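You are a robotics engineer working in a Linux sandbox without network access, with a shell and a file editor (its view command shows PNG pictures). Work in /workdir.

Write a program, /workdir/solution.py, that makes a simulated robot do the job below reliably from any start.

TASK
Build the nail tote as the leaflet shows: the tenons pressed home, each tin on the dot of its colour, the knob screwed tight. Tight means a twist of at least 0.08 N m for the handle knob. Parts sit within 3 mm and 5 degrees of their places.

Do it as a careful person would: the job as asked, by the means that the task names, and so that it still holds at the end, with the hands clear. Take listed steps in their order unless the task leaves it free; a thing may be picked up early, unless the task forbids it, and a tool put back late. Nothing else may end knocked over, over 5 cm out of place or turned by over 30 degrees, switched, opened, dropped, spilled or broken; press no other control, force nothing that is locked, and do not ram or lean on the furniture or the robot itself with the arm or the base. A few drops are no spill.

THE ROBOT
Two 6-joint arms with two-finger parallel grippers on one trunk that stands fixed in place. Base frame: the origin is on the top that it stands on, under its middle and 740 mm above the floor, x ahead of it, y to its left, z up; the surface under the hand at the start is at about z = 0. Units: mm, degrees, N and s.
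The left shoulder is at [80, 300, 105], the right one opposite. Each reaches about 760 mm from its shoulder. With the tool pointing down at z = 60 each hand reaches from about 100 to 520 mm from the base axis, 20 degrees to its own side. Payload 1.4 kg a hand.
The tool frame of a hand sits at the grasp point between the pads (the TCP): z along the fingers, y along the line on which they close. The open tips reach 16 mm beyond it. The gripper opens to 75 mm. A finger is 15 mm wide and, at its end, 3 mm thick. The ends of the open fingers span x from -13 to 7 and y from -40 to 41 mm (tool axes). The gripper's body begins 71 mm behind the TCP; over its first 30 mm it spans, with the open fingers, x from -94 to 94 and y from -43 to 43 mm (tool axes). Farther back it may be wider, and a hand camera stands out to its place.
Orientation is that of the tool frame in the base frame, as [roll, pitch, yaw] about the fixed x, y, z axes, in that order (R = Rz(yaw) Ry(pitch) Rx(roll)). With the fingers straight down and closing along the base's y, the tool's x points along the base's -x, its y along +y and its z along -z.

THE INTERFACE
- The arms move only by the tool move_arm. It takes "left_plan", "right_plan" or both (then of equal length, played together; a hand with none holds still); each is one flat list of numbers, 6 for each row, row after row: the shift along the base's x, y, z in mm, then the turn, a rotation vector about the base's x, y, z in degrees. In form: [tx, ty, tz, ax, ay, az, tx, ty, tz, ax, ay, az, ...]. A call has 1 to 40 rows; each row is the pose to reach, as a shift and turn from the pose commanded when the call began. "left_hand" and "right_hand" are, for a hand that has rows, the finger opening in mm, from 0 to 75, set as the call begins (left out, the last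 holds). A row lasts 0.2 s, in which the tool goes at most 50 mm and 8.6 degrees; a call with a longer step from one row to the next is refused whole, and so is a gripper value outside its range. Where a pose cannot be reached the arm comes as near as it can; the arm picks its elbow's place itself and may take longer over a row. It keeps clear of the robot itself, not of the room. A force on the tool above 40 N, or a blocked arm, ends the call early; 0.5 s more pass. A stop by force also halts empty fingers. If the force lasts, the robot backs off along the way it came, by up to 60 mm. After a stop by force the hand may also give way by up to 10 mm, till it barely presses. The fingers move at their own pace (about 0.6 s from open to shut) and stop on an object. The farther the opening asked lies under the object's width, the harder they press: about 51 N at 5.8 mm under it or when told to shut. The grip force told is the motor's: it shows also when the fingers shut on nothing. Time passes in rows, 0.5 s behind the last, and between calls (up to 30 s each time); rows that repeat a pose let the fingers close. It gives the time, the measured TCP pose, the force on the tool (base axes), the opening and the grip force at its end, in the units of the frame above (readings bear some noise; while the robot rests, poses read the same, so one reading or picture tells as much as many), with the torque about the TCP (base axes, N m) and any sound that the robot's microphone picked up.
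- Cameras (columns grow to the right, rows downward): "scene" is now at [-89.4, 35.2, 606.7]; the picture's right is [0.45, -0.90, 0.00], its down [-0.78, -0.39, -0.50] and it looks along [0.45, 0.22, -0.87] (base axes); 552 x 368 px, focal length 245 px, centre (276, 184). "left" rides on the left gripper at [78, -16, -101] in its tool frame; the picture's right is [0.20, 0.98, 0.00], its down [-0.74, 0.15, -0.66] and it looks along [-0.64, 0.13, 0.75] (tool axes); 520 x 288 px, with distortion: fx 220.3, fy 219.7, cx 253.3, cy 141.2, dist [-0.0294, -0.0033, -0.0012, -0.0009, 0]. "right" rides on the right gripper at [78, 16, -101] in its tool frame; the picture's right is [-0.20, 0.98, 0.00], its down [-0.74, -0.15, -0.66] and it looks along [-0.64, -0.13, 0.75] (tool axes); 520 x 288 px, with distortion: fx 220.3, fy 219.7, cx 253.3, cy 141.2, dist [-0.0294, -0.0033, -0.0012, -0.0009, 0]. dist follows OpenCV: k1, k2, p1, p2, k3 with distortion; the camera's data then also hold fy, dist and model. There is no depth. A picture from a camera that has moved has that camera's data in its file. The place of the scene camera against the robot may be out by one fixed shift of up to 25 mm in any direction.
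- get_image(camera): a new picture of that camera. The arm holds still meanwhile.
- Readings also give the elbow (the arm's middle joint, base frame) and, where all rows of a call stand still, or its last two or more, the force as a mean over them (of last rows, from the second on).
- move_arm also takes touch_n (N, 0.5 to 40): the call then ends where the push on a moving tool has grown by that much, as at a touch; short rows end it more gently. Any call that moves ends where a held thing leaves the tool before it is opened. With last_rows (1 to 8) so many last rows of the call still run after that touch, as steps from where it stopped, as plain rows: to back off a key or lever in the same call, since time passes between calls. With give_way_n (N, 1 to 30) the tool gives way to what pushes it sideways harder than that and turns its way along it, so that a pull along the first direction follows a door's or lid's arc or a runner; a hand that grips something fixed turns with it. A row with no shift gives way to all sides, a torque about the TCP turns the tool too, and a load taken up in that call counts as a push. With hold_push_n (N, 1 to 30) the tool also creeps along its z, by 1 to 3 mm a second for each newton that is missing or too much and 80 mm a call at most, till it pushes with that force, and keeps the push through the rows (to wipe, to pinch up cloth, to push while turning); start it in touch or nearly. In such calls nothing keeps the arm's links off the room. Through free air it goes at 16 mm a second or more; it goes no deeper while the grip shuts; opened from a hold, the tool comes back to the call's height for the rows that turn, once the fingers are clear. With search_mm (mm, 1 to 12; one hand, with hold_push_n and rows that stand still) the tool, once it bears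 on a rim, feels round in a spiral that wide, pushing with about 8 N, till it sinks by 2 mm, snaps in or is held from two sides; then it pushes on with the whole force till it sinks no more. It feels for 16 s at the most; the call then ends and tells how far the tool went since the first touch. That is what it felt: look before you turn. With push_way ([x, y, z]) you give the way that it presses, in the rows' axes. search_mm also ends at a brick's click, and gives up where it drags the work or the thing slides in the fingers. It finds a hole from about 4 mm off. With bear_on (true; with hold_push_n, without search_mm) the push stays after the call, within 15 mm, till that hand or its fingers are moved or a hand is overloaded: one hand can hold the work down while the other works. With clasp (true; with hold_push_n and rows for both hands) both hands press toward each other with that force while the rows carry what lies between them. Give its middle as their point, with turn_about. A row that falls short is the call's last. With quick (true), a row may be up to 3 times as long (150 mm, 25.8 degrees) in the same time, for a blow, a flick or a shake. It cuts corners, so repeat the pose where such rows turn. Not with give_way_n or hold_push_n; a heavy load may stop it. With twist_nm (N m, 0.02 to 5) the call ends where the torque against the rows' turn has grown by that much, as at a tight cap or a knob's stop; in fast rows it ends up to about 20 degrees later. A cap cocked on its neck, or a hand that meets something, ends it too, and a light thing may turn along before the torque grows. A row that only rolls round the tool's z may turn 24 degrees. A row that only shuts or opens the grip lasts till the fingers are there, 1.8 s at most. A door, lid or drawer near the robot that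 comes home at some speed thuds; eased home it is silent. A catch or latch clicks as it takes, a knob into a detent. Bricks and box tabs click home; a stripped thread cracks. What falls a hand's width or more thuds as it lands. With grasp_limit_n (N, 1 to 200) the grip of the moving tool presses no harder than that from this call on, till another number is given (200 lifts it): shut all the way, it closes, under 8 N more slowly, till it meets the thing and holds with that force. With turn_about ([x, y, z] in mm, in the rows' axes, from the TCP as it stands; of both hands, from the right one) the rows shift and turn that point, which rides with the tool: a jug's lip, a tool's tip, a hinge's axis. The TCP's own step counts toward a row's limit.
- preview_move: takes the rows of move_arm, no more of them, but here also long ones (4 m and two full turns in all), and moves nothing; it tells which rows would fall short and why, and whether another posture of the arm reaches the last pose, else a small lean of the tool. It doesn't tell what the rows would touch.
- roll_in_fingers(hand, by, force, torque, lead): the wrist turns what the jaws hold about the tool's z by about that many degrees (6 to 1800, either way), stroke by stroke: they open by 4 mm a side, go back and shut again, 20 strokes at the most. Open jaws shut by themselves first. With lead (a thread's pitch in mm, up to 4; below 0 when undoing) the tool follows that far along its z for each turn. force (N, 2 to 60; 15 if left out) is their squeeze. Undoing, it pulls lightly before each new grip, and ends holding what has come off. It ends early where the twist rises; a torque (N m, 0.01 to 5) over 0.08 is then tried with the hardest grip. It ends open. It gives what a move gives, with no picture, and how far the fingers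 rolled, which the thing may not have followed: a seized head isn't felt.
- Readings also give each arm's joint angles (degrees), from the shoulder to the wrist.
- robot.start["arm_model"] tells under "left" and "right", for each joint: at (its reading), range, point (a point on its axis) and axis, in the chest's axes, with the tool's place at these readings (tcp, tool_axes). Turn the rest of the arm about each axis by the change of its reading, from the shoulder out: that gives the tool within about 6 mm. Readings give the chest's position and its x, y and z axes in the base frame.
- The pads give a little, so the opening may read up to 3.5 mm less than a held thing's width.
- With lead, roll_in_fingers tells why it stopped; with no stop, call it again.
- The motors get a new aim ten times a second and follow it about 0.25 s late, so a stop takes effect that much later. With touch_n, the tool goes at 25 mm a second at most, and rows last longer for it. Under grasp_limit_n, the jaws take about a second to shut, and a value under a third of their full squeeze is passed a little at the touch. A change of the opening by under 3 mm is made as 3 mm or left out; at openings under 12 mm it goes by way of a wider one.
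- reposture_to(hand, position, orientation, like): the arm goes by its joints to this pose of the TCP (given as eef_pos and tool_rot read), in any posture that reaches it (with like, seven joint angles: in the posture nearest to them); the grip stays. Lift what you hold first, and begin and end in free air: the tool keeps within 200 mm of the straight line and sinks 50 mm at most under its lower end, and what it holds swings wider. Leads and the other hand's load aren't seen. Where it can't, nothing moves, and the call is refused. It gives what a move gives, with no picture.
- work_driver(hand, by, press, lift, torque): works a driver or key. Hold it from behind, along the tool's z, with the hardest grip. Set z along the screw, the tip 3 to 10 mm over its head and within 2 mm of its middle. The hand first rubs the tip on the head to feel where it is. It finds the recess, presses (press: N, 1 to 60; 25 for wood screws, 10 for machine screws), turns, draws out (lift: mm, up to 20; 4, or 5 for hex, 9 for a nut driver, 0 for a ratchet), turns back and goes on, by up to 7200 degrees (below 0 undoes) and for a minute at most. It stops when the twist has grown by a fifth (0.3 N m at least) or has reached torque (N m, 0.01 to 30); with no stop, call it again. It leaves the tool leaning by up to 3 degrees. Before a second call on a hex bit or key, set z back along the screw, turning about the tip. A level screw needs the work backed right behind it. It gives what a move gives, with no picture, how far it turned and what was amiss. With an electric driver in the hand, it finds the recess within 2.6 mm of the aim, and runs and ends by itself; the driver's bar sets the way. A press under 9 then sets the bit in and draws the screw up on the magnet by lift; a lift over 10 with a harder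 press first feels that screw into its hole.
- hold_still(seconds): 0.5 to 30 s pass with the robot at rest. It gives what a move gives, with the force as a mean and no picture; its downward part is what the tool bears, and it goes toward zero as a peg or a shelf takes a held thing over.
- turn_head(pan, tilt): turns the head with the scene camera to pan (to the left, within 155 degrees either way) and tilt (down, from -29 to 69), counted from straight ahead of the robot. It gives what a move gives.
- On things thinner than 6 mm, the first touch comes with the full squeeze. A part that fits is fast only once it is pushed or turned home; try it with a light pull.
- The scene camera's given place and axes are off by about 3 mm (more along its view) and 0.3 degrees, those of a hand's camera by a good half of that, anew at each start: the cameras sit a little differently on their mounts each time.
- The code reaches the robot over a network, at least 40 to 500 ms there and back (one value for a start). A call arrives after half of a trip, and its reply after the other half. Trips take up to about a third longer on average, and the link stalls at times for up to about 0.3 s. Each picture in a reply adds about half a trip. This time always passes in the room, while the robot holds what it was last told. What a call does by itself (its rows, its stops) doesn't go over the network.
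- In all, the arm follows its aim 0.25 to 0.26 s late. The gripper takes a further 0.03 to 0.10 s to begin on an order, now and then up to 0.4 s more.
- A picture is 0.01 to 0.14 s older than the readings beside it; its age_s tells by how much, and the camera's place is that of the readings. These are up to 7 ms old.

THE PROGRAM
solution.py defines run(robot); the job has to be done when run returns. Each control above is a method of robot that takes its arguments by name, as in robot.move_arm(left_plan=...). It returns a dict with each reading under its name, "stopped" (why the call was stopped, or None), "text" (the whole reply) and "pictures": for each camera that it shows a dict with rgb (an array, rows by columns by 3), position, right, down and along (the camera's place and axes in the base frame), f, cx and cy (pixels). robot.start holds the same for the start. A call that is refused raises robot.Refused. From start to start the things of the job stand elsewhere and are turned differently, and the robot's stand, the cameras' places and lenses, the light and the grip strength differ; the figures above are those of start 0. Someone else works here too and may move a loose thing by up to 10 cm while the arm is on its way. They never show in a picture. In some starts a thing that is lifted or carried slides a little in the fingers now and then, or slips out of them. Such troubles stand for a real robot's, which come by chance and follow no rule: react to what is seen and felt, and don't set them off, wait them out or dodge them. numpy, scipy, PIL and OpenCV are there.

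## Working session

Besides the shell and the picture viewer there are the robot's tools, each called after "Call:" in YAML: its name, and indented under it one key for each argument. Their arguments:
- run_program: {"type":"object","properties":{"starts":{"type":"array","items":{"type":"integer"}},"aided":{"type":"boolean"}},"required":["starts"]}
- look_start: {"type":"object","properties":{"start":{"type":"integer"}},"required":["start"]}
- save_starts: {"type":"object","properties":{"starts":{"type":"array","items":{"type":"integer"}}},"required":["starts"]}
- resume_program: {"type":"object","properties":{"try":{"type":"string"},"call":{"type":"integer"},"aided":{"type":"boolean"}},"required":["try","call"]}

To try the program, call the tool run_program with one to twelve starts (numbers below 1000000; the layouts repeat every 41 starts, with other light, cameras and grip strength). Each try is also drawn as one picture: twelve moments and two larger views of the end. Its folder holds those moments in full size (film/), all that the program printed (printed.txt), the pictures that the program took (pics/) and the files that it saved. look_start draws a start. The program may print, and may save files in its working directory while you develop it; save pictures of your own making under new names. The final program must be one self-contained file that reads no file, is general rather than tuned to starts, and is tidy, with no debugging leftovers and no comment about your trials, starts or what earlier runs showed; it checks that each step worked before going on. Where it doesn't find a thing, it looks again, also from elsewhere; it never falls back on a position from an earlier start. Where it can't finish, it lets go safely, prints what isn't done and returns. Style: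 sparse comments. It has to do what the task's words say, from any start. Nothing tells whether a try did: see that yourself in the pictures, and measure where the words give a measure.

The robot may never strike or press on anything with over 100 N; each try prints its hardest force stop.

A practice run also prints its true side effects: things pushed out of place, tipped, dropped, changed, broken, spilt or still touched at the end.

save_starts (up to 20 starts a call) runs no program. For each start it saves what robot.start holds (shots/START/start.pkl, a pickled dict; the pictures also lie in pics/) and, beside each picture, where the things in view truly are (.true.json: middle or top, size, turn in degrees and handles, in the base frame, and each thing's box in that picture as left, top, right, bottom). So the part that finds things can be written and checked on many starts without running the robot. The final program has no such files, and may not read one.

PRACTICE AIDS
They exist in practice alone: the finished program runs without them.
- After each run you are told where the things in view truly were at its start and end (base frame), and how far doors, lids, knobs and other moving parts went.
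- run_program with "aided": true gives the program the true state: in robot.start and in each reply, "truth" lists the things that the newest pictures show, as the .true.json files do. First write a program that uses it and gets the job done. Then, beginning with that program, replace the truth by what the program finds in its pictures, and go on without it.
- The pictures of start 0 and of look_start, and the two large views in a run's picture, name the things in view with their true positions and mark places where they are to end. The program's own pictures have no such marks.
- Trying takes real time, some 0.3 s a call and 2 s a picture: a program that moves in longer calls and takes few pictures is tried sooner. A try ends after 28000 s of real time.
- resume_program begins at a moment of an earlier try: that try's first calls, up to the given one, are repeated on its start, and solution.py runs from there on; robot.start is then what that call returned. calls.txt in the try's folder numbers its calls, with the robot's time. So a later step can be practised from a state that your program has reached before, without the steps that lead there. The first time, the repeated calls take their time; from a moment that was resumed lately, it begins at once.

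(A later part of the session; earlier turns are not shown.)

```bash
cd /workdir/dev; cat src/g_find.py
```

```text
# ---------------------------------------------------------------- finding things

# Red, green and blue as shares of the bare table's, which takes out the light's colour and strength.
PAINT = {"red": (1.12, 0.49, 0.57), "yellow": (1.33, 1.25, 0.52), "blue": (0.39, 0.67, 1.28),
         "orange": (1.31, 0.86, 0.54), "white": (1.39, 1.58, 1.98), "black": (0.37, 0.41, 0.54),
         "knob": (1.08, 0.52, 0.63), "side": (0.26, 0.42, 0.41), "end": (0.5, 0.45, 0.47), "slot": (0.5, 0.5, 0.5)}
BEECH, LABEL = (1.12, 1.08, 1.05), (1.3, 1.5, 1.85)
LIGHTS = ((1, 1, 1), (0.8, 0.76, 0.7), (0.62, 0.56, 0.48))


def shade(ratio):
    return np.log(ratio) @ np.array([[0.14, 1, 0.5], [0.14, -1, 0.5], [0.14, 0, -1]], np.float32)


class Survey:
    """A picture spread out on level planes over the table, as if seen from straight above."""

    STEP = 2.5
    GRID = np.stack(np.meshgrid(np.arange(-120, 720, STEP), np.arange(-480, 520, STEP), indexing="ij"), -1)

    def __init__(self, world, view):
        self.world, self.view, self.eye = world, view, world.eye(view)
        self.bare = 1.0
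        colours, seen = self.level(0)
        seen &= (abs(self.GRID - [250, -30]) < [330, 330]).all(-1)
        if view.camera not in world.tone:
            world.tone[view.camera] = np.median(colours[seen], 0)
        tone = world.tone[view.camera]
        seen &= norm(shade(colours / tone)) < 0.22
        self.bare = np.median(colours[seen], 0) if seen.sum() > 50 else tone

    def level(self, height):
        P = apply(inv(self.eye), np.dstack([self.GRID, np.full(self.GRID.shape[:2], height)]))
        uv = self.view.pixel(P)
        seen = (self.view.sample(self.view.free, uv) > 0) & (P[..., 2] > 30) & (norm(P) < 4 * (self.eye[2, 3] - height))
        return (self.view.sample(self.view.rgb, uv).astype(np.float32) + 8) / self.bare, seen

    @staticmethod
    def likeness(colours, name):
        """From 0 to 1: how like a paint each colour is, with or without gloss on it."""
        paints = [shade(PAINT[name] + gloss * np.array(PAINT["white"])) for gloss in (0, 0.07, 0.15, 0.24)]
        return np.exp(-np.min([np.square(shade(colours) - paint).sum(-1) for paint in paints], 0) / 0.07)

    def stencil(self, size, yaw, *patches):
        """A square of the plane with these outlines, turned by yaw, filled with their values."""
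        n = int(size / 2 / self.STEP)
        image = np.zeros((2 * n + 1, 2 * n + 1, np.size(patches[0][1])), np.float32)
        for loop, value in patches:
            corners = (loop @ Rz(yaw)[:2, :2].T / self.STEP + n)[:, ::-1]
            cv2.fillPoly(image, [np.round(corners * 16).astype(np.int32)], np.atleast_1d(value).tolist(), shift=4)
        return image

    def best(self, scores, yaws, height):
        k, *cell = np.unravel_index(np.argmax(scores), np.shape(scores))
        return pose(Rz(yaws[k]), [*self.GRID[tuple(cell)], height]), scores[k][tuple(cell)]

    def floor(self):
        """The best place for the floor's pattern of dots and slots, and how well it matches."""
        colours, seen = self.level(FLOOR_TOP)
        image = (shade(colours) * seen[..., None]).astype(np.float32)
        image = (image - cv2.GaussianBlur(image, (0, 0), 6)) * seen[..., None]
        marks = [(circle(11, *at), shade(PAINT[name])) for name, at in DOTS.items()]
        marks += [(slot, shade(PAINT["slot"])) for slot in SLOTS]
        yaws, scores = np.arange(-180, 180, 5), []
        for yaw in yaws:
            inside = self.stencil(260, yaw, (rectangle(225, 120), 1))
            pattern = cv2.GaussianBlur(self.stencil(260, yaw, *marks), (0, 0), 1.2)
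            pattern = (pattern - cv2.GaussianBlur(pattern, (0, 0), 6)) * inside
            match = sum(cv2.filter2D(image[..., k], -1, pattern[..., k]) for k in range(3))
            energy = cv2.filter2D(np.square(image).sum(-1), -1, inside)
            scores.append(match / np.sqrt((np.maximum(energy, 0) + 5) * np.square(pattern).sum()))
        return self.best(scores, yaws, FLOOR_TOP)

    def racks(self):
        """The best place for the two green sides in their rack, and how well it matches."""
        colours, seen = self.level(44)
        green = (self.likeness(colours, "side") * seen).astype(np.float32)
        yaws, scores = np.arange(-20, 21, 4), []
        for yaw in yaws:
            pattern = self.stencil(340, yaw, (rectangle(110, 270, 46), -1), (rectangle(76, 230, 46), 1))
            scores.append(cv2.filter2D(green, -1, pattern) / (pattern > 0).sum())
        return self.best(scores, yaws, 0)

    def hidden(self, name):
        top = apply(self.world.where(name), [[0, 0, SHAPES[self.world.kind[name]].box[1, 2]]])
        return any(solid.hides(apply(inv(T), self.eye[:3, 3]), apply(inv(T), top))[0] for _, solid, T in self.world.solids())

    def shows(self, name):
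        """Whether the top of a tin or of the knob has its colour where it is thought to be."""
        radius, height = (9, 16) if name == "knob" else (15, TIN_HEIGHT)
        top = np.c_[np.r_[circle(radius, n=12), circle(radius / 2, n=6)], np.full(18, height)]
        uv = self.view.pixel(apply(inv(self.eye) @ self.world.where(name), top))
        uv = uv[self.view.sample(self.view.free, uv) > 0]
        return len(uv) < 4 or self.likeness((self.view.sample(self.view.rgb, uv) + 8.0) / self.bare, name).mean() > 0.25

    def round_thing(self, name):
        """The best place for a tin's lid or the knob: a disc of its colour, in the open, with an edge all round."""
        radius, height = (14, 12) if name == "knob" else (TIN_RADIUS, TIN_HEIGHT)
        colours, seen = self.level(height)
        disc = self.stencil(60, 0, (circle(radius - 5), 1))
        score = cv2.filter2D((self.likeness(colours, name) * seen).astype(np.float32), -1, disc / disc.sum())
        rim = []
        for way in circle(1, n=16):
            inner, outer = (np.roll(shade(colours), tuple(-np.round(way * r / self.STEP).astype(int)), (0, 1))
                            for r in (radius - 5, radius + 4))
            rim.append(np.minimum(norm(inner - outer) / 0.25, 1))
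        score *= np.mean(rim, 0) ** 2
        solids = [(solid, inv(T)) for other, solid, T in self.world.solids() if other != name]
        while score.max() > 0.1:
            T, match = self.best([score], [0], 0)
            top = T[None, :3, 3] + [0, 0, height]
            if not any(solid.hides(apply(back, self.eye[:3, 3]), apply(back, top))[0]
                       or solid.distance(apply(back, top * [1, 1, 0.5]))[0] < radius - 8 for solid, back in solids):
                return T, match
            score[norm(self.GRID - T[:2, 3]) < 10] = 0
        return np.eye(4), 0.0


class Ground:
    """What a fallen thing can come to rest on, as distances on a grid. It may sink into slots and between rails."""

    STEP, LOW, SIZE = 3.0, np.array([-120, -480, -9.0]), np.array([280, 360, 64])
    SLOTTED = Prism(rectangle(235.5, 149.5), -FLOOR_TOP, 0, holes=SLOTS)

    def __init__(self, solids):
        heights = np.float32(self.LOW[2] + self.STEP * np.arange(self.SIZE[2]))
        self.any, self.firm = np.tile(heights, (2, *self.SIZE[:2], 1))
        for name, solid, T in solids:
            corners = apply(T, solid.corners)
            part = tuple(slice(a, b + 1) for a, b in zip(self.cell(corners.min(0) - 10), self.cell(corners.max(0) + 10)))
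            P = apply(inv(T), self.LOW + self.STEP * np.moveaxis(np.mgrid[part], 0, -1))
            distance = (self.SLOTTED if name == "floor" else solid).distance(P)
            for field in (self.any,) if name == "rails" else (self.any, self.firm):
                field[part] = np.minimum(field[part], distance)
        self.top = np.where(self.any < 2, heights - self.any.clip(-3), 0).max(2)

    def cell(self, P):
        return tuple(np.clip((P[..., k] - self.LOW[k]) / self.STEP + 0.5, 0, self.SIZE[k] - 1).astype(int) for k in range(P.shape[-1]))

    def lower(self, shape, R, xy):
        """The poses with these turns, their middles at xy, that just touch what is under them."""
        P = (shape.bulk - shape.core.mean(0)) @ back_turn(R)
        heights = (self.top[self.cell(P[..., :2] + xy[:, None])] - P[..., 2]).max(1)
        return pose(R, np.c_[xy, heights] - R @ shape.core.mean(0))

    def oddness(self, shape, poses):
        """For each pose: how deep it sinks into other things, and how far its middle lies beside its supports."""
        core, rim = (P @ back_turn(poses[:, :3, :3]) + poses[:, None, :3, 3] for P in (shape.core, shape.bulk))
        sunk = np.maximum(-shape.distance(shape.core) - self.firm[self.cell(core)] - 2.5, 0)
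        reach = (rim - core.mean(1, keepdims=True))[..., :2] @ circle(1, n=8).T
        reach -= 8 * np.maximum(self.any[self.cell(rim)] - 3, 0)[..., None]
        return np.sqrt(np.square(sunk).mean(1)), np.maximum(-reach.max(1).min(1) - 3, 0)


class Search:
    """Tries many poses of one thing against some pictures, by its edges and its paint."""

    def __init__(self, world, name):
        self.world, self.name, self.kind, self.views = world, name, world.kind[name], []
        self.shape = shape = SHAPES[self.kind]
        self.random, self.normals = np.random.default_rng(int(world.P.trace() * 1000)), np.r_[shape.n1, shape.n2]
        self.label = (self.kind == "tin") & (abs(shape.skin[:, 2] - 22.25) < 12.25) & (norm(shape.skin[:, :2]) > 19)
        self.usual = [np.sum(weights) / 100 for weights in self.weights(300 * unit(self.random.normal(size=(100, 3))))]

    def add(self, view):
        """Keeps a picture, its camera's pose, and how like the thing's paint and its label each pixel is."""
        colours = shade((view.rgb + np.float32(8)) / Survey(self.world, view).bare)

        def like(paint):
            tints = shade(np.array([np.multiply(paint, light) + gloss for light in LIGHTS for gloss in (0, 0.13)]))
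            return np.exp(-np.square(colours[:, :, None] - tints).sum(-1).min(-1) / 0.05)

        paints = np.dstack([like(PAINT.get(self.name) or PAINT.get(self.kind, BEECH)), like(LABEL)])
        back, unexplained = inv(self.world.eye(view)), copy.deepcopy(view)
        for name, solid, T in self.world.solids() + OWN_FEET:
            if name in ("board", "robot") or name != self.name and self.kind in ("end", "side") and solid is self.shape:
                unexplained.mask(apply(back @ T, solid.corners))
        paints = (paints / (paints + like((1, 1, 1))[..., None] + 0.1) - 0.3) * unexplained.free[..., None]
        self.views.append((view, back, paints.astype(np.float32)))

    def weights(self, eyes):
        """How much each edge point and each point of the skin shows to these eyes."""
        facing = (eyes @ self.normals.T - (self.shape.skin * self.normals).sum(1)) / norm(eyes)[:, None]
        front1, front2 = np.split(facing > 0, 2, 1)
        return (front1 != front2) + 0.4 * (front1 & front2 & (self.shape.kind > 0)), facing * (facing > 0.15)

    def score(self, poses, blur, count):
        shape, total, seen = self.shape, 0.075, 0.5
        for view, back, paints in self.views:
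            T = back @ poses
            middles = view.pixel(T[:, :3, :3] @ shape.corners.mean(0) + T[:, :3, 3])
            seen += np.maximum(((middles > 0) & (middles < [view.width, view.height])).all(1), 0.3)

            def pixels(P):
                return view.pixel(np.einsum("nab,nb->na", T[k, :3, :3], P) + T[k, :3, 3])

            for weights, usual, edges in zip(self.weights(inv(T)[:, :3, 3]), self.usual, (True, False)):
                share = min(count / usual / (1 if edges else 4), 1)
                k, i = np.nonzero((weights > 0) & (np.arange(weights.shape[1]) * 0.618034 % 1 < share))
                if edges:
                    uv = pixels(shape.points[i])
                    along = pixels(shape.points[i] + shape.way[i]) - uv
                    value = view.edginess(uv, unit(along)[:, ::-1] * [-1, 1], blur) * (1 + blur / 2) - 0.1
                    value *= np.minimum(norm(along) * T[k, 2, 3].clip(30, 900) / view.focal[0], 1.3)
                else:
                    value = view.sample(paints, pixels(shape.skin[i]))[np.arange(len(i)), self.label[i] * 1]
                total += np.bincount(k, weights[k, i] * value, len(T)) / share / usual
        return total / seen

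    def best(self, poses, jitter, cost, sizes):
        """Improves the most promising of these poses by ever smaller random steps."""
        for size in sizes:
            scores = np.concatenate([self.score(chunk, 1.0 + round(2 * size), 120 - 70 * size) - cost(chunk)
                                     for chunk in np.array_split(poses, len(poses) // 1000 + 1)])
            best, kept = (poses[scores.argmax()], scores.max()), []
            corners = poses[:, :3] @ np.c_[self.shape.corners[[0, -1]], [1, 1]].T
            for _ in range(int(6 + 120 * size * size)):
                kept.append(scores.argmax())
                scores[abs(corners - corners[kept[-1]]).max((1, 2)) < 16 * size] = -9
            poses = np.r_[poses[kept], jitter(np.repeat(poses[kept], int(2000 + 5000 * size) // len(kept), 0), size)]
        return best

    def turns(self, sigma, n):
        a, b, c = self.random.normal(size=(3, n)) * np.array(sigma)[:, None]
        return Rz(c) @ Ry(b) @ Rx(a)

    def strew(self, near, n=50000):
        """Lets the thing fall in many ways round a place, and tip toward where it would come to rest."""
        random, shape, rests = self.random, self.shape, np.array(RESTS[self.kind])
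        self.ground = Ground([entry for entry in self.world.solids() + OWN_FEET if entry[0] != self.name])
        R = rests[random.integers(len(rests), size=n), :3, :3]
        R = Rz(random.uniform(0, 360, n)) @ np.where(random.random((n, 1, 1)) < 0.2, self.turns([60, 15, 0], n) @ R, R)
        xy = near[:2] + random.normal(size=(n, 2)) * random.choice([50, 110], (n, 1))
        poses = self.ground.lower(shape, R, xy)
        for size in (14, 14, 10, 10, 7, 7, 4, 4):
            tipped = self.ground.lower(shape, self.turns([size, size, 0], n) @ poses[:, :3, :3], xy)
            lower = (tipped - poses)[:, 2] @ [*shape.core.mean(0), 1] < 0
            poses[lower] = tipped[lower]
        self.near, self.strewn = near, poses

    def at_rest(self, seeds):
        """The best pose for a thing that has fallen; seeds are poses that are likely as well."""
        random, shape, middle = self.random, self.shape, self.shape.core.mean(0)

        def jitter(poses, size):
            n = len(poses)
            tilts = random.random((n, 1, 1)) < 0.5
            R = np.where(tilts, self.turns([10 * size] * 3, n), self.turns([0, 0, 10 * size], n)) @ poses[:, :3, :3]
            P = poses[:, :3] @ [*middle, 1] + random.normal(size=(n, 3)) * 8 * size
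            return np.where(random.random((n, 1, 1)) < 0.5, self.ground.lower(shape, R, P[:, :2]), pose(R, P - R @ middle))

        def cost(poses):
            sunk, unsteady = self.ground.oddness(shape, poses)
            far = norm(poses[:, :2] @ [*middle, 1] - self.near[:2]) / 250
            return 0.25 * np.tanh(sunk / 2) + 0.15 * np.tanh(unsteady / 25) + 0.15 * np.tanh(far * far)

        poses = np.r_[self.strewn, seeds, jitter(np.repeat(seeds, 300, 0), 0.7)]
        return self.best(poses, jitter, cost, (1, 0.8, 0.6, 0.4, 0.3, 0.2, 0.15, 0.1))

    def in_hand(self):
        """The best pose for a thing that may have slid and turned between the pads."""
        tool, T = self.world.where(self.world.parent[self.name]), self.world.where(self.name)

        def jitter(poses, size):
            slide = self.random.normal(size=(len(poses), 3)) * [3, 0, 3] * size
            return tool @ pose(self.turns([0, 5 * size, 0], len(poses)), slide) @ inv(tool) @ poses

        def cost(poses):
            return 0.03 * np.tanh(norm(poses - T).sum(1) / 10)

        return self.best(np.r_[[T], jitter(np.repeat([T], 4000, 0), 3)], jitter, cost, (0.7, 0.4, 0.2, 0.1))
```

```bash
cd /workdir/dev; cat src/h_hands.py
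```

```text
# ---------------------------------------------------------------- looking, picking up and putting down

TIPS = (0, 0, 16)
PADS = np.array([-1.5, 0, 9])
STILL, HALF_TURNS, TURNS = (pose(Rz(np.arange(0, 360, step))) for step in (360, 180, 15))
LEANS = pose(Rx(np.arange(-36, 37, 12)))
LIKE_POSES = {"floor": STILL, "tin": TURNS, "knob": TURNS, "rod": LEANS}
THICK = {"cross": 8, "end": 12, "long": 8, "side": 8}


def raised(T, height):
    return shift(0, 0, height) @ T


class Grasp:
    """A tool pose in a thing's frame, the room beside each finger on taking and leaving, and the rise that frees them."""

    def __init__(self, R, at, width, room, rise, cost=0.0, upward=1.0):
        self.G, self.width, self.rise, self.cost, self.upward = pose(R, at), width, rise, cost, upward
        self.openings = tuple(min(width + 2 * gap, 75) for gap in room)

    def out(self, T, share=1.0):
        way = unit(self.upward * (UP - T[..., :3, 1] * T[..., 2:3, 1]) - T[..., :3, 2])
        return pose(T[..., :3, :3], T[..., :3, 3] + way * share * self.rise / np.maximum(way[..., 2:], 0.7))

    def stages(self, poses, lift):
        """The tool poses on the way to and from a thing at each of these poses."""
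        T = poses @ self.G
        return T, self.out(T, 0.5), self.out(T), raised(T, lift)


def overreach(tilt):
    """How far the fingertips reach below the middle of the pads."""
    return 7 * np.cos(np.radians(tilt)) + 6 * abs(np.sin(np.radians(tilt)))


def round_grasps(kind, tilts=(0, 10, 20, 30, 37, 42, -10, -20), room=11, yaw=0, aside=0):
    """Fingertips on the top of a tin or on the foot of the knob; steeply tilted ones take a tin by its middle."""
    out = []
    for tilt in tilts:
        R, height = down(yaw, tilt), overreach(tilt) + (43.5 if kind == "tin" else 3)
        if not -35 < tilt < 55:
            height = 36 if kind == "tin" else 10
        out.append(Grasp(R, UP * height - R @ (PADS + [aside, 0, 0]), 40 if kind == "tin" else 28, (room, 4.5), 30,
                         min(abs(tilt), 60) / 15 + (room < 8) + aside / 4))
    return out


def panel_grasps(kind):
    """Fingers on both faces, from above."""
    height, rise = {"cross": (35, 31), "end": (130, 48)}.get(kind, (39, 27))
    places = {"cross": (-20, 20, -40, 40, 46), "end": (0,), "long": (-50, -55, -60), "side": (-12, -6, 0, 8, -55, -70)}
    return [Grasp(down(0, tilt), [x, 0, height], THICK[kind], (6.5, 6.5), rise, abs(tilt) / 12 + abs(x) / 20)
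            for x in places[kind] for tilt in (0, 8, 15, 22, 30, 40, -8, -15)]


def edge_grasps(kind):
    """For a panel that has fallen over: fingers on two edges, from one face, or on both faces from below."""
    spans = {"cross": [(44, 20, 40), (17, 14, 52)], "end": [(68, 20, 40)],
             "long": [(78, 20, 40), (55, 20, 40), (10, 20, 40)], "side": [(x, 20, 40) for x in (109, 78, 55, 10)]}[kind]
    places = [(s * x, z, width, yaw, tilt) for x, z, width in spans for s in (1, -1) for yaw in (0, 180) for tilt in (0, 20, -15)]
    places += [(0, -10, 60, 270, tilt) for tilt in (0, 20) if kind in ("cross", "end")]
    out, half = [], THICK[kind] / 2
    for (x, z, width, yaw, tilt), spare, room in itertools.product(places, (-4, 1.2), (8, 4.5)):
        R = Rx(-90) @ down(yaw, tilt)
        cost = abs(tilt) / 10 + (spare > 0) + (room < 8) + (kind == "end") * abs(x) / 20
        out.append(Grasp(R, [x, overreach(tilt) + spare - half, z] - R @ PADS, width, (room, room), 26, cost, 0))
    return out + [Grasp(Rx(180) @ down(yaw, tilt), [spans[0][0], 0, 1], 2 * half, (6.5, 6.5), 30, 2, 0)
                  for yaw in (0, 180) for tilt in (0, 20)]


def rod_grasps(*places, depth=6):
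    """Fingers across the rod, at places given as (x, yaw), the best first."""
    return [Grasp(down(yaw, tilt), [x, 0, 0] - down(yaw, tilt) @ [-1.5, 0, depth], 16, (8, 8), 28, 2 * k + abs(tilt) / 15)
            for k, (x, yaw) in enumerate(places) for tilt in (0, 10, 20, 30, -10)]


def all_grasps(kind):
    if kind in THICK:
        return panel_grasps(kind) + edge_grasps(kind)
    if kind == "rod":
        return rod_grasps(*itertools.product((-20, -60, 25), (0, 180)), depth=10)
    grasps = round_grasps(kind, (0, 15, 30, 42, 50, 56, 62, 75, 90, 130, -15, -30, -42, -48, -70, -90, -130))
    for yaw, aside in itertools.product((0, 7.5), (0, 3.5)):
        grasps += round_grasps(kind, (0, 15, 30, 42, 50, -10, -20, -30), 5, yaw, aside)
    return grasps


class Plan:
    """Which hand takes a thing how, and which of the thing's like poses it has at the pick and at the goal."""

    def __init__(self, score=-np.inf, ease=-np.inf, side=None, grasp=None, turn_from=None, turn_to=None):
        self.score, self.ease, self.side, self.grasp = score, ease, side, grasp
        self.turn_from, self.turn_to = turn_from, turn_to


class Hands:
    def __init__(self, robot):
        self.rig = Rig(robot)
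        self.world, self.plans, self.missing, self.snaps = self.rig.world, {}, {}, 0

    def look(self, camera, *loose):
        """Takes a picture and fits to it the tote, the racked and held things, and these loose ones."""
        world = self.world
        names = [name for name in world.kind if world.parent[name] or name in ("floor", *loose)]
        surprises = [name for name in names if world.parent[name] in (None, *SIGN)]
        self.view = self.rig.view(camera)
        return world.observe(self.view, names, surprises)

    def look_both(self, side):
        """Looks from both hands. If what one holds does not match, it is sought anew between the pads."""
        world, name = self.world, self.world.load(side)
        self.look(side)
        own = self.view
        if self.look(OTHER[side]).get(name, 0) > 0.35 or not name:
            return
        search, before = Search(world, name), world.value[name]
        for view in (own, self.view):
            search.add(view)
        T, score = search.in_hand()
        if score > max(0.15, search.score(world.where(name)[None], 1.0, 110)[0] + 0.08):
            world.put(name, inv(world.where(side)) @ T, np.zeros(6), side)
            world.doubt_in_hand(name, [2, 0.3, 2, 0.5, 2, 0.5])
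            for view in (self.view, own):
                world.observe(view, [name])
            slid = offset(world.value[name] @ inv(before))
            print(">> slid", name, slid, round(score, 2))  #D
            if max(norm(slid[:3]), norm(slid[3:])) > 7:
                raise Trouble(f"the {name} has slid in the fingers")

    def inspect(self, side):
        """Has the other hand look at what this one holds."""
        world, name = self.world, self.world.load(side)
        if not self.rig.busy(OTHER[side]):
            keys = apply(world.where(name), SHAPES[world.kind[name]].corners * 0.6 + SHAPES[world.kind[name]].corners.mean(0) * 0.4)
            across = world.where(side)[:3, 1]
            toward = unit(keys.mean(0) - arm_base(OTHER[side]))
            if self.watch(OTHER[side], keys, heading(toward + across * np.sign(across @ toward)), 40):
                self.look_both(side)

    def spot(self, view, names):
        """Looks for these things anywhere in a picture. Returns those that it has not found."""
        world, survey, missing = self.world, Survey(self.world, view), []
        for name in names:
            if name == "floor":
                T, match = survey.floor()
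                if match > 0.45:
                    world.put(name, T, [12, 12, 0.1, 0.1, 0.1, 3], kind=name)
            elif name == "racks":
                T, match = survey.racks()
                if match > 0.35:
                    world.put(name, T, [12, 12, 0.1, 0.05, 0.05, 3])
                    for part, place in RACKED.items():
                        world.put(part, place, [1, 0.7, 0.3, 1.5, 0.1, 0.4], name, part.split()[0])
            else:
                T, match = survey.round_thing(name)
                if match > 0.55:
                    world.put(name, T, [10, 10, 0.1, 0.1, 0.1, 0], kind="tin" if name in DOTS else name)
            if match <= {"floor": 0.45, "racks": 0.35}.get(name, 0.55):
                missing.append(name)
            else:
                world.observe(view, list(RACKED) if name == "racks" else [name])
        return missing

    def find(self, *names):
        """Finds things from the head, and then from the hands, with the arms out of the way."""
        for side in SIGN:
            self.park(side)
        for pan in (15, -25, 50):
            self.rig.take(self.rig.robot.turn_head(pan=pan, tilt=60))
            names = self.spot(self.rig.view("scene"), names)
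            if not names:
                return
        for side, x, y in [(side, x, y * s) for x, y in ((150, 100), (400, 100), (330, 300)) for side, s in SIGN.items()]:
            self.watch(side, [[x, y, 30]], -30 * SIGN[side], 30, 260)
            names = self.spot(self.rig.view(side), names)
            self.park(side)
            if not names:
                return
        raise Trouble("cannot find " + ", ".join(names))

    def hunt(self, name, near, seeds):
        """Finds a thing that has fallen or been moved, however it lies: until two views in a row agree on it."""
        world, rig, search = self.world, self.rig, Search(self.world, name)
        world.put(name, shift(0, 0, -500), np.zeros(6))
        rig.take(rig.robot.turn_head(pan=float(np.clip(heading(near + [80, 0, 0]), -60, 60)), tilt=58))
        self.look("scene")
        search.add(self.view)
        if name == "floor" or name in ROUND:
            survey = Survey(world, self.view)
            seeds = seeds + [(survey.floor() if name == "floor" else survey.round_thing(name))[0]]
        T, score = search.at_rest(near, np.array(seeds))
        sides = sorted((side for side in SIGN if not world.load(side)), key=lambda side: norm(arm_base(side) - T[:3, 3]))
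        for (turn, tilt), side in itertools.product(((0, 10), (45, 30), (-45, 30), (0, 45)), sides):
            world.lay(name, T, 4)
            middle = apply(T, search.shape.corners.mean(0))
            key = middle if score > 0.25 else near * [1, 1, 0]
            if self.watch(side, [key], heading(key - arm_base(side)) + turn, tilt, 230 if score > 0.25 else 300):
                self.look(side, *self.loose())
                search.add(self.view)
                seeds = seeds + [T]
                T, score = search.at_rest(near, np.array(seeds))
                world.lay(name, T, 3)
                share = world.observe(self.view, [name]).get(name, 0)
                self.park(side)
                moved = norm(apply(T, search.shape.corners.mean(0)) - middle)
                print("  hunt", name, side, round(score, 2), round(share, 2), round(moved, 1), offset(T))  #D
                if len(search.views) > 2 and score > 0.25 and moved < 6 and share > 0.35:
                    return
        raise Lost(name)

    def loose(self):
        return [name for name in self.world.kind if not self.world.parent[name] and name not in ("floor", *self.missing)]

    def park(self, side):
        if self.world.load(side):
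            raise Blocked(f"the {side} hand is busy")
        if not self.rig.parked(side):
            self.rig.go(side, PARKED[side])

    def go(self, side, T, **options):
        try:
            self.rig.go(side, T, **options)
        except Blocked:
            self.park(OTHER[side])
            self.rig.go(side, T, **options)

    def viewpoint(self, room, keys, yaw, tilt, distance):
        world, side = self.world, room.side
        mount, best = world.mount[side], (np.inf, None)
        ray = mount[:3, :3] @ unit(np.array([0, -0.3, 1]))
        balls, solids = Room.arm_balls(world, OTHER[side]), world.solids()
        options = itertools.product(range(-90, 91, 15), range(-45, 31, 15), (1, 1.25, 1.55, 1.9))
        for cost, turn, lean, scale in sorted((abs(a) / 20 + abs(b) / 15 + 4 * (c - 1), a, b, c) for a, b, c in options):
            if cost > best[0]:
                break
            R = down(yaw + turn, tilt + lean)
            eye = keys.mean(0) - R @ ray * distance * scale
            T = pose(R, eye - R @ mount[:3, 3])
            if room.ease(T) > 14:
                way = unit(keys - eye)
                hidden = (norm(np.cross(way[:, None], balls[:, :3] - eye)) < balls[:, 3]).any(1)
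                for _, solid, frame in solids:
                    hidden |= solid.hides(apply(inv(frame), eye), apply(inv(frame), keys - 12 * way))
                best = min(best, (cost + 10 * hidden.mean(), T), key=lambda b: b[0])
        return best[1]

    def watch(self, side, keys, yaw, tilt=35, distance=200.0, later=()):
        """Brings a hand's camera to where it sees these points, clear of the other tool's later poses."""
        for berth in (22, 45, 75):
            room = Room(self.world, side, 75, later=later, berth=berth)
            T = self.viewpoint(room, np.array(keys, float), yaw, tilt, distance)
            if T is not None:
                with contextlib.suppress(Blocked):
                    self.rig.go(side, T, 75)
                    return True
        return False

    def grasp_room(self, name, side, opening):
        return Room(self.world, side, opening, (name, OTHER[side]), False, sight=name in DOTS)

    def plan(self, name, grasps, turns_from, goal, turns_to, lift, sides=("right", "left")):
        """The best way to take a thing from where it is to the goal, lifting it by so much at both."""
        world, best = self.world, Plan()
        ends = list(zip((world.where(name) @ turns_from, goal @ turns_to), lift))
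        if world.parent[name] in SIGN:
            sides, ends[0], turns_from = [world.parent[name]], (goal @ turns_to, 0), turns_to
            grasps = [self.present_grasp(name)]
        for side in sides:
            room_for = functools.cache(functools.partial(self.grasp_room, name, side))
            for grasp in sorted(grasps, key=lambda g: g.cost):
                cost, found = grasp.cost + sides.index(side), []
                for (poses, height), opening in zip(ends, grasp.openings):
                    if min([20] + [score for score, _, _ in found]) - cost > best.score:
                        room = room_for(opening)
                        ease = room.ease(*grasp.stages(poses, height))
                        score = np.minimum(ease, 12) + 2 * np.minimum(ease, 4)
                        score -= abs(room.joints(poses @ grasp.G)[:, 4:] - [90, 0]) @ [0.02, 0.01]
                        found.append((score.max(), ease[score.argmax()], score.argmax()))
                if len(found) == 2 and min(found)[0] - cost > best.score:
                    (_, ease_from, i), (_, ease_to, j) = found
                    best = Plan(min(found)[0] - cost, min(ease_from, ease_to), side, grasp, turns_from[i], turns_to[j])
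        return best

    def present_grasp(self, name):
        grasp = self.plans[self.world.parent[name]].grasp
        grasp.G = inv(self.world.value[name])
        return grasp

    def usable(self, name, side, grasps, T, turns, lift):
        """Plans for all ways in which this hand can get at a thing that has the pose T."""
        room_for = functools.cache(functools.partial(self.grasp_room, name, side))
        return [Plan(min(ease, 10) - grasp.cost, ease, side, grasp, turn) for grasp in grasps
                for ease, turn in zip(room_for(grasp.openings[0]).ease(*grasp.stages(T @ turns, lift)), turns) if ease > 1]

    def plan_hand_over(self, name, goal, lift):
        """The best way for one hand to hold a panel out to the other, which can then take it to the goal."""
        world, kind, best = self.world, self.world.kind[name], Plan()
        for side in [world.parent[name]] if world.parent[name] in SIGN else SIGN:
            if world.load(side) == name:
                gives = [Plan(10, 10, side, self.present_grasp(name), np.eye(4))]
            else:
                gives = self.usable(name, side, all_grasps(kind), world.where(name), HALF_TURNS, 50)
            takes = [Plan(plan.score, plan.ease, plan.side, plan.grasp, turn) for turn in HALF_TURNS
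                     for plan in self.usable(name, OTHER[side], panel_grasps(kind), goal, HALF_TURNS, lift)]
            if gives and takes:
                best = max(best, self.meeting(name, gives, takes), key=lambda plan: plan.score)
        return best

    def meeting(self, name, gives, takes, n=30000):
        """Tries many poses in the air, with any two of these plans. Returns the giver's, with the pose and the taker's."""
        world, random = self.world, np.random.default_rng(int(self.world.P.trace() * 1000))
        turns = Rz(random.uniform(0, 360, n)) @ Rx(np.degrees(np.arccos(random.uniform(-1, 1, n)))) @ Rz(random.uniform(0, 360, n))
        poses = pose(turns, random.uniform([150, -180, 110], [420, 120, 300], (n, 3)))
        score, parties = -poses[:, 2, 3] / 80, []
        for plans in (gives, takes):
            k = random.integers(len(plans), size=n)
            room = self.grasp_room(name, plans[0].side, max(plan.grasp.openings[0] for plan in plans))
            tools = poses @ np.array([plan.turn_from @ plan.grasp.G for plan in plans])[k]
            score += np.array([plan.score for plan in plans])[k] + np.minimum(room.slack(room.joints(tools)), 15)
            parties.append((plans, k, room, tools))
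        score += np.minimum(norm(parties[0][3][:, :3, 3] - parties[1][3][:, :3, 3]), 120) / 8
        best = Plan()
        for i in np.argsort(-score)[:150]:
            (A, a), (B, b) = (Room.balls(room.side, np.eye(4), room.hand, room.joints(tools[i]) - room.zero)
                              for _, _, room, tools in parties)
            P = apply(poses[i], SHAPES[world.kind[name]].bulk)
            eases = [(norm(A[:, None] - B) - a[:, None] - b).min() - Room.BERTH, parties[0][2].spare(P).min() - 30, P[:, 2].min() - 30]
            eases += [room.ease(tools[i], plans[k[i]].grasp.out(tools[i], 1.5)) - 8 for plans, k, room, tools in parties]
            give, take = (plans[k[i]] for plans, k, _, _ in parties)
            total = score[i] + 2 * min(*eases, 14)
            if total > best.score:
                best = Plan(total, min(*eases, give.ease, take.ease), give.side, give.grasp, give.turn_from, give.turn_from)
                best.meeting, best.next = poses[i], Plan(0, take.ease, take.side, take.grasp, inv(give.turn_from) @ take.turn_from)
        return best

    def hand_over(self, name, plan):
        world, giver = self.world, plan.side
        print("  hand over", name, giver, round(plan.ease, 1), offset(plan.grasp.G), offset(plan.meeting), offset(plan.next.grasp.G))  #D
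        self.pick(name, plan, 50)
        self.go(giver, plan.meeting @ plan.turn_to @ inv(world.value[name]))
        self.inspect(giver)
        self.take(name, plan.next)
        self.release(giver)
        self.park(giver)

    def take(self, name, plan):
        """Brings the fingers round a thing, by sight, and shuts them."""
        world, rig, side, grasp = self.world, self.rig, plan.side, plan.grasp
        if world.parent[name] == side:
            return
        if plan.ease < 0:
            raise Lost(name) if name in self.loose() else Blocked(f"no hand can get at the {name}")
        self.plans[side] = plan

        def tool(share=0.0):
            return grasp.out(world.where(name) @ plan.turn_from @ grasp.G, share)

        self.go(side, tool(1.2), opening=grasp.openings[0])
        for _ in range(4):
            share = self.look(side, name).get(name, 0)
            if name in ROUND and share < 0.5 and not Survey(world, self.view).shows(name) or name == "floor" and share < 0.35:
                raise Lost(name)
            rig.line(side, tool(0.75), 8)
            self.look(side, name)
            rig.settle(side, tool(0.75), 1.0, TIPS, (1, 1, 0.2, 0.5, 0.5, 0.5), 3)
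            a = rig.miss(side, tool(), TIPS)  #D
            rig.line(side, tool(), 8)
            b = rig.miss(side, tool(), TIPS)  #D
            rig.settle(side, tool(), 1.5, TIPS, (1, 1, 1, 0.3, 0.3, 0.3), 2)
            print("  pick", name, side, a[:3], b[:3], rig.miss(side, tool(), TIPS)[:3], round(plan.ease, 1))  #D
            if abs(rig.miss(side, tool(), TIPS)[2]) < 4:
                break
            rig.line(side, tool(1.2), 10)
        else:
            raise Trouble(f"the fingers do not get round the {name}")
        if not -4 < rig.grip(side, 0) - grasp.width < 2.5:
            self.release(side)
            raise Trouble(f"the fingers have missed the {name}") if world.parent[name] in SIGN else Lost(name)
        error = offset(inv(world.where(side)) @ tool())
        world.put(name, nudge(error * [1, 0, 1, 0, 1, 0]) @ inv(grasp.G), np.zeros(6), side)
        world.doubt_in_hand(name, [0.8, 0.25, 0.8, 0.4, 0.8, 0.4])

    def pick(self, name, plan, lift):
        """Takes a thing and lifts it by so much; one that is held already is only lifted clear."""
        world, side = self.world, plan.side
        if world.parent[name] == side:
            room, heights = Room(world, side), np.arange(0, 71, 5)
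            gaps = room.gaps(room.joints(np.array([raised(world.where(side), h) for h in heights])))
            lift = heights[np.minimum(np.min(gaps, 0), 8).argmax()]
        self.take(name, plan)
        self.rig.line(side, raised(world.where(side), lift), 14)

    def release(self, side):
        rig, plan = self.rig, self.plans[side]
        rig.relax(side)
        rig.grip(side, plan.grasp.openings[1])
        rig.line(side, plan.grasp.out(self.world.where(side)), 14)

    def put_down(self, name, plan, goal, lift):
        """Sets a held thing down on the table."""
        world, rig, side, rest = self.world, self.rig, plan.side, goal @ plan.turn_to

        def tool(height):
            return raised(rest, height) @ inv(world.value[name])

        self.go(side, tool(lift))
        if world.kind[name] in THICK or abs(plan.grasp.G[2, 2]) < 0.8:
            self.inspect(side)
        self.look(side)
        rig.line(side, tool(5), 14)
        if world.kind[name] in THICK:
            rig.settle(side, tool(5), 0.8, world.value[name][:3, 3], (0.05, 0.05, 0.2, 1, 1, 0.1))
        rig.line(side, tool(-2), 4)
        rig.relax(side)
        T = world.where(name)
        print("  put", name, offset(inv(rest) @ T))  #D
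        turn = pose(Rz(vrot(T[:3, :3] @ rest[:3, :3].T)[2]), [*T[:2, 3], rest[2, 3]])
        world.put(name, turn @ pose(rest[:3, :3]), [0.1] * 6)
        world.unsettle(name, 2.0)
        self.release(side)
        self.look(side, name)

    def free_spots(self, name, reserved, rest):
        """Places on the table, clear of all things and of the reserved floor pose, each with the turns that fit there."""
        room, kind = Room(self.world, "left", without=(name, "right")), self.world.kind[name]

        def spare(P):
            return np.minimum(room.spare(P), SHAPES["floor"].distance(apply(inv(reserved), P)) - 10)

        spots = np.array([[x, y, 10] for x in range(60, 501, 20) for y in range(-320, 321, 20)], float)
        gaps = spare(spots)
        home = [240, -150] if name in ROUND else self.world.where(name)[:2, 3] * 0.5 + [130, 0]
        turns = TURNS @ RESTS[kind][rest]
        if rest:
            turns = np.r_[turns, turns @ HALF_TURNS[1]]
        for k in [k for k in np.argsort(norm(spots[:, :2] - home) - 4 * np.minimum(gaps, 80)) if gaps[k] > 42][:150:3]:
            spot = shift(*spots[k, :2], 0)
            P = SHAPES[kind].bulk @ back_turn(turns[:, :3, :3]) + (spot @ turns)[:, None, :3, 3]
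            fits = spare(P.reshape(-1, 3)).reshape(len(turns), -1).min(1) > 15
            if fits.any():
                yield spot, turns[fits]

    def move_aside(self, name, reserved, planner=None, need=8, rest=0):
        """Takes a thing to a free spot; with a planner, to one from which that finds a plan of such ease."""
        world, kind, start, parent = self.world, self.world.kind[name], self.world.value[name], self.world.parent[name]
        like, here = LIKE_POSES.get(kind, HALF_TURNS), world.where(name)
        grasps = all_grasps(kind)
        if parent not in SIGN:
            usable = [plan.grasp for side in SIGN for plan in self.usable(name, side, grasps, here, like, 65)]
            grasps = [grasp for grasp in grasps if grasp in usable]
        for spot, turns in self.free_spots(name, reserved, rest) if grasps else ():
            while len(turns):
                plan = self.plan(name, grasps, like, spot, turns, (65, 65))
                if plan.ease < 1:
                    break
                world.value[name], world.parent[name] = spot @ plan.turn_to, None
                good = planner is None or planner().ease > need
                world.value[name], world.parent[name] = start, parent
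                if good:
                    print("  aside", name, plan.side, round(plan.ease, 1), offset(plan.grasp.G), offset(spot @ plan.turn_to))  #D
                    self.pick(name, plan, 65)
                    self.put_down(name, plan, spot, 65)
                    return True
                turns = [T for T in turns if min(norm(offset(inv(T) @ plan.turn_to @ L)[3:]) for L in like) > 40]
                turns = np.array(turns)
        return False

    def make_handy(self, name, planner, need=6):
        """Where no hand can well take a thing to its goal, stands it somewhere better, if need be lying in between."""
        world, kind, floor = self.world, self.world.kind[name], self.world.where("floor")

        def standing():
            spot = shift(*world.where(name)[:2, 3], 0)
            return self.plan(name, all_grasps(kind), LIKE_POSES.get(kind, HALF_TURNS), spot, TURNS @ RESTS[kind][0], (65, 65))

        if planner().ease < (0 if world.parent[name] in SIGN else need) and not self.move_aside(name, floor, planner, need + 2):
            if not world.upright(name) and len(RESTS[kind]) > 1 and self.move_aside(name, floor, standing, 4, 1):
                self.move_aside(name, floor, planner, need + 2)
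```

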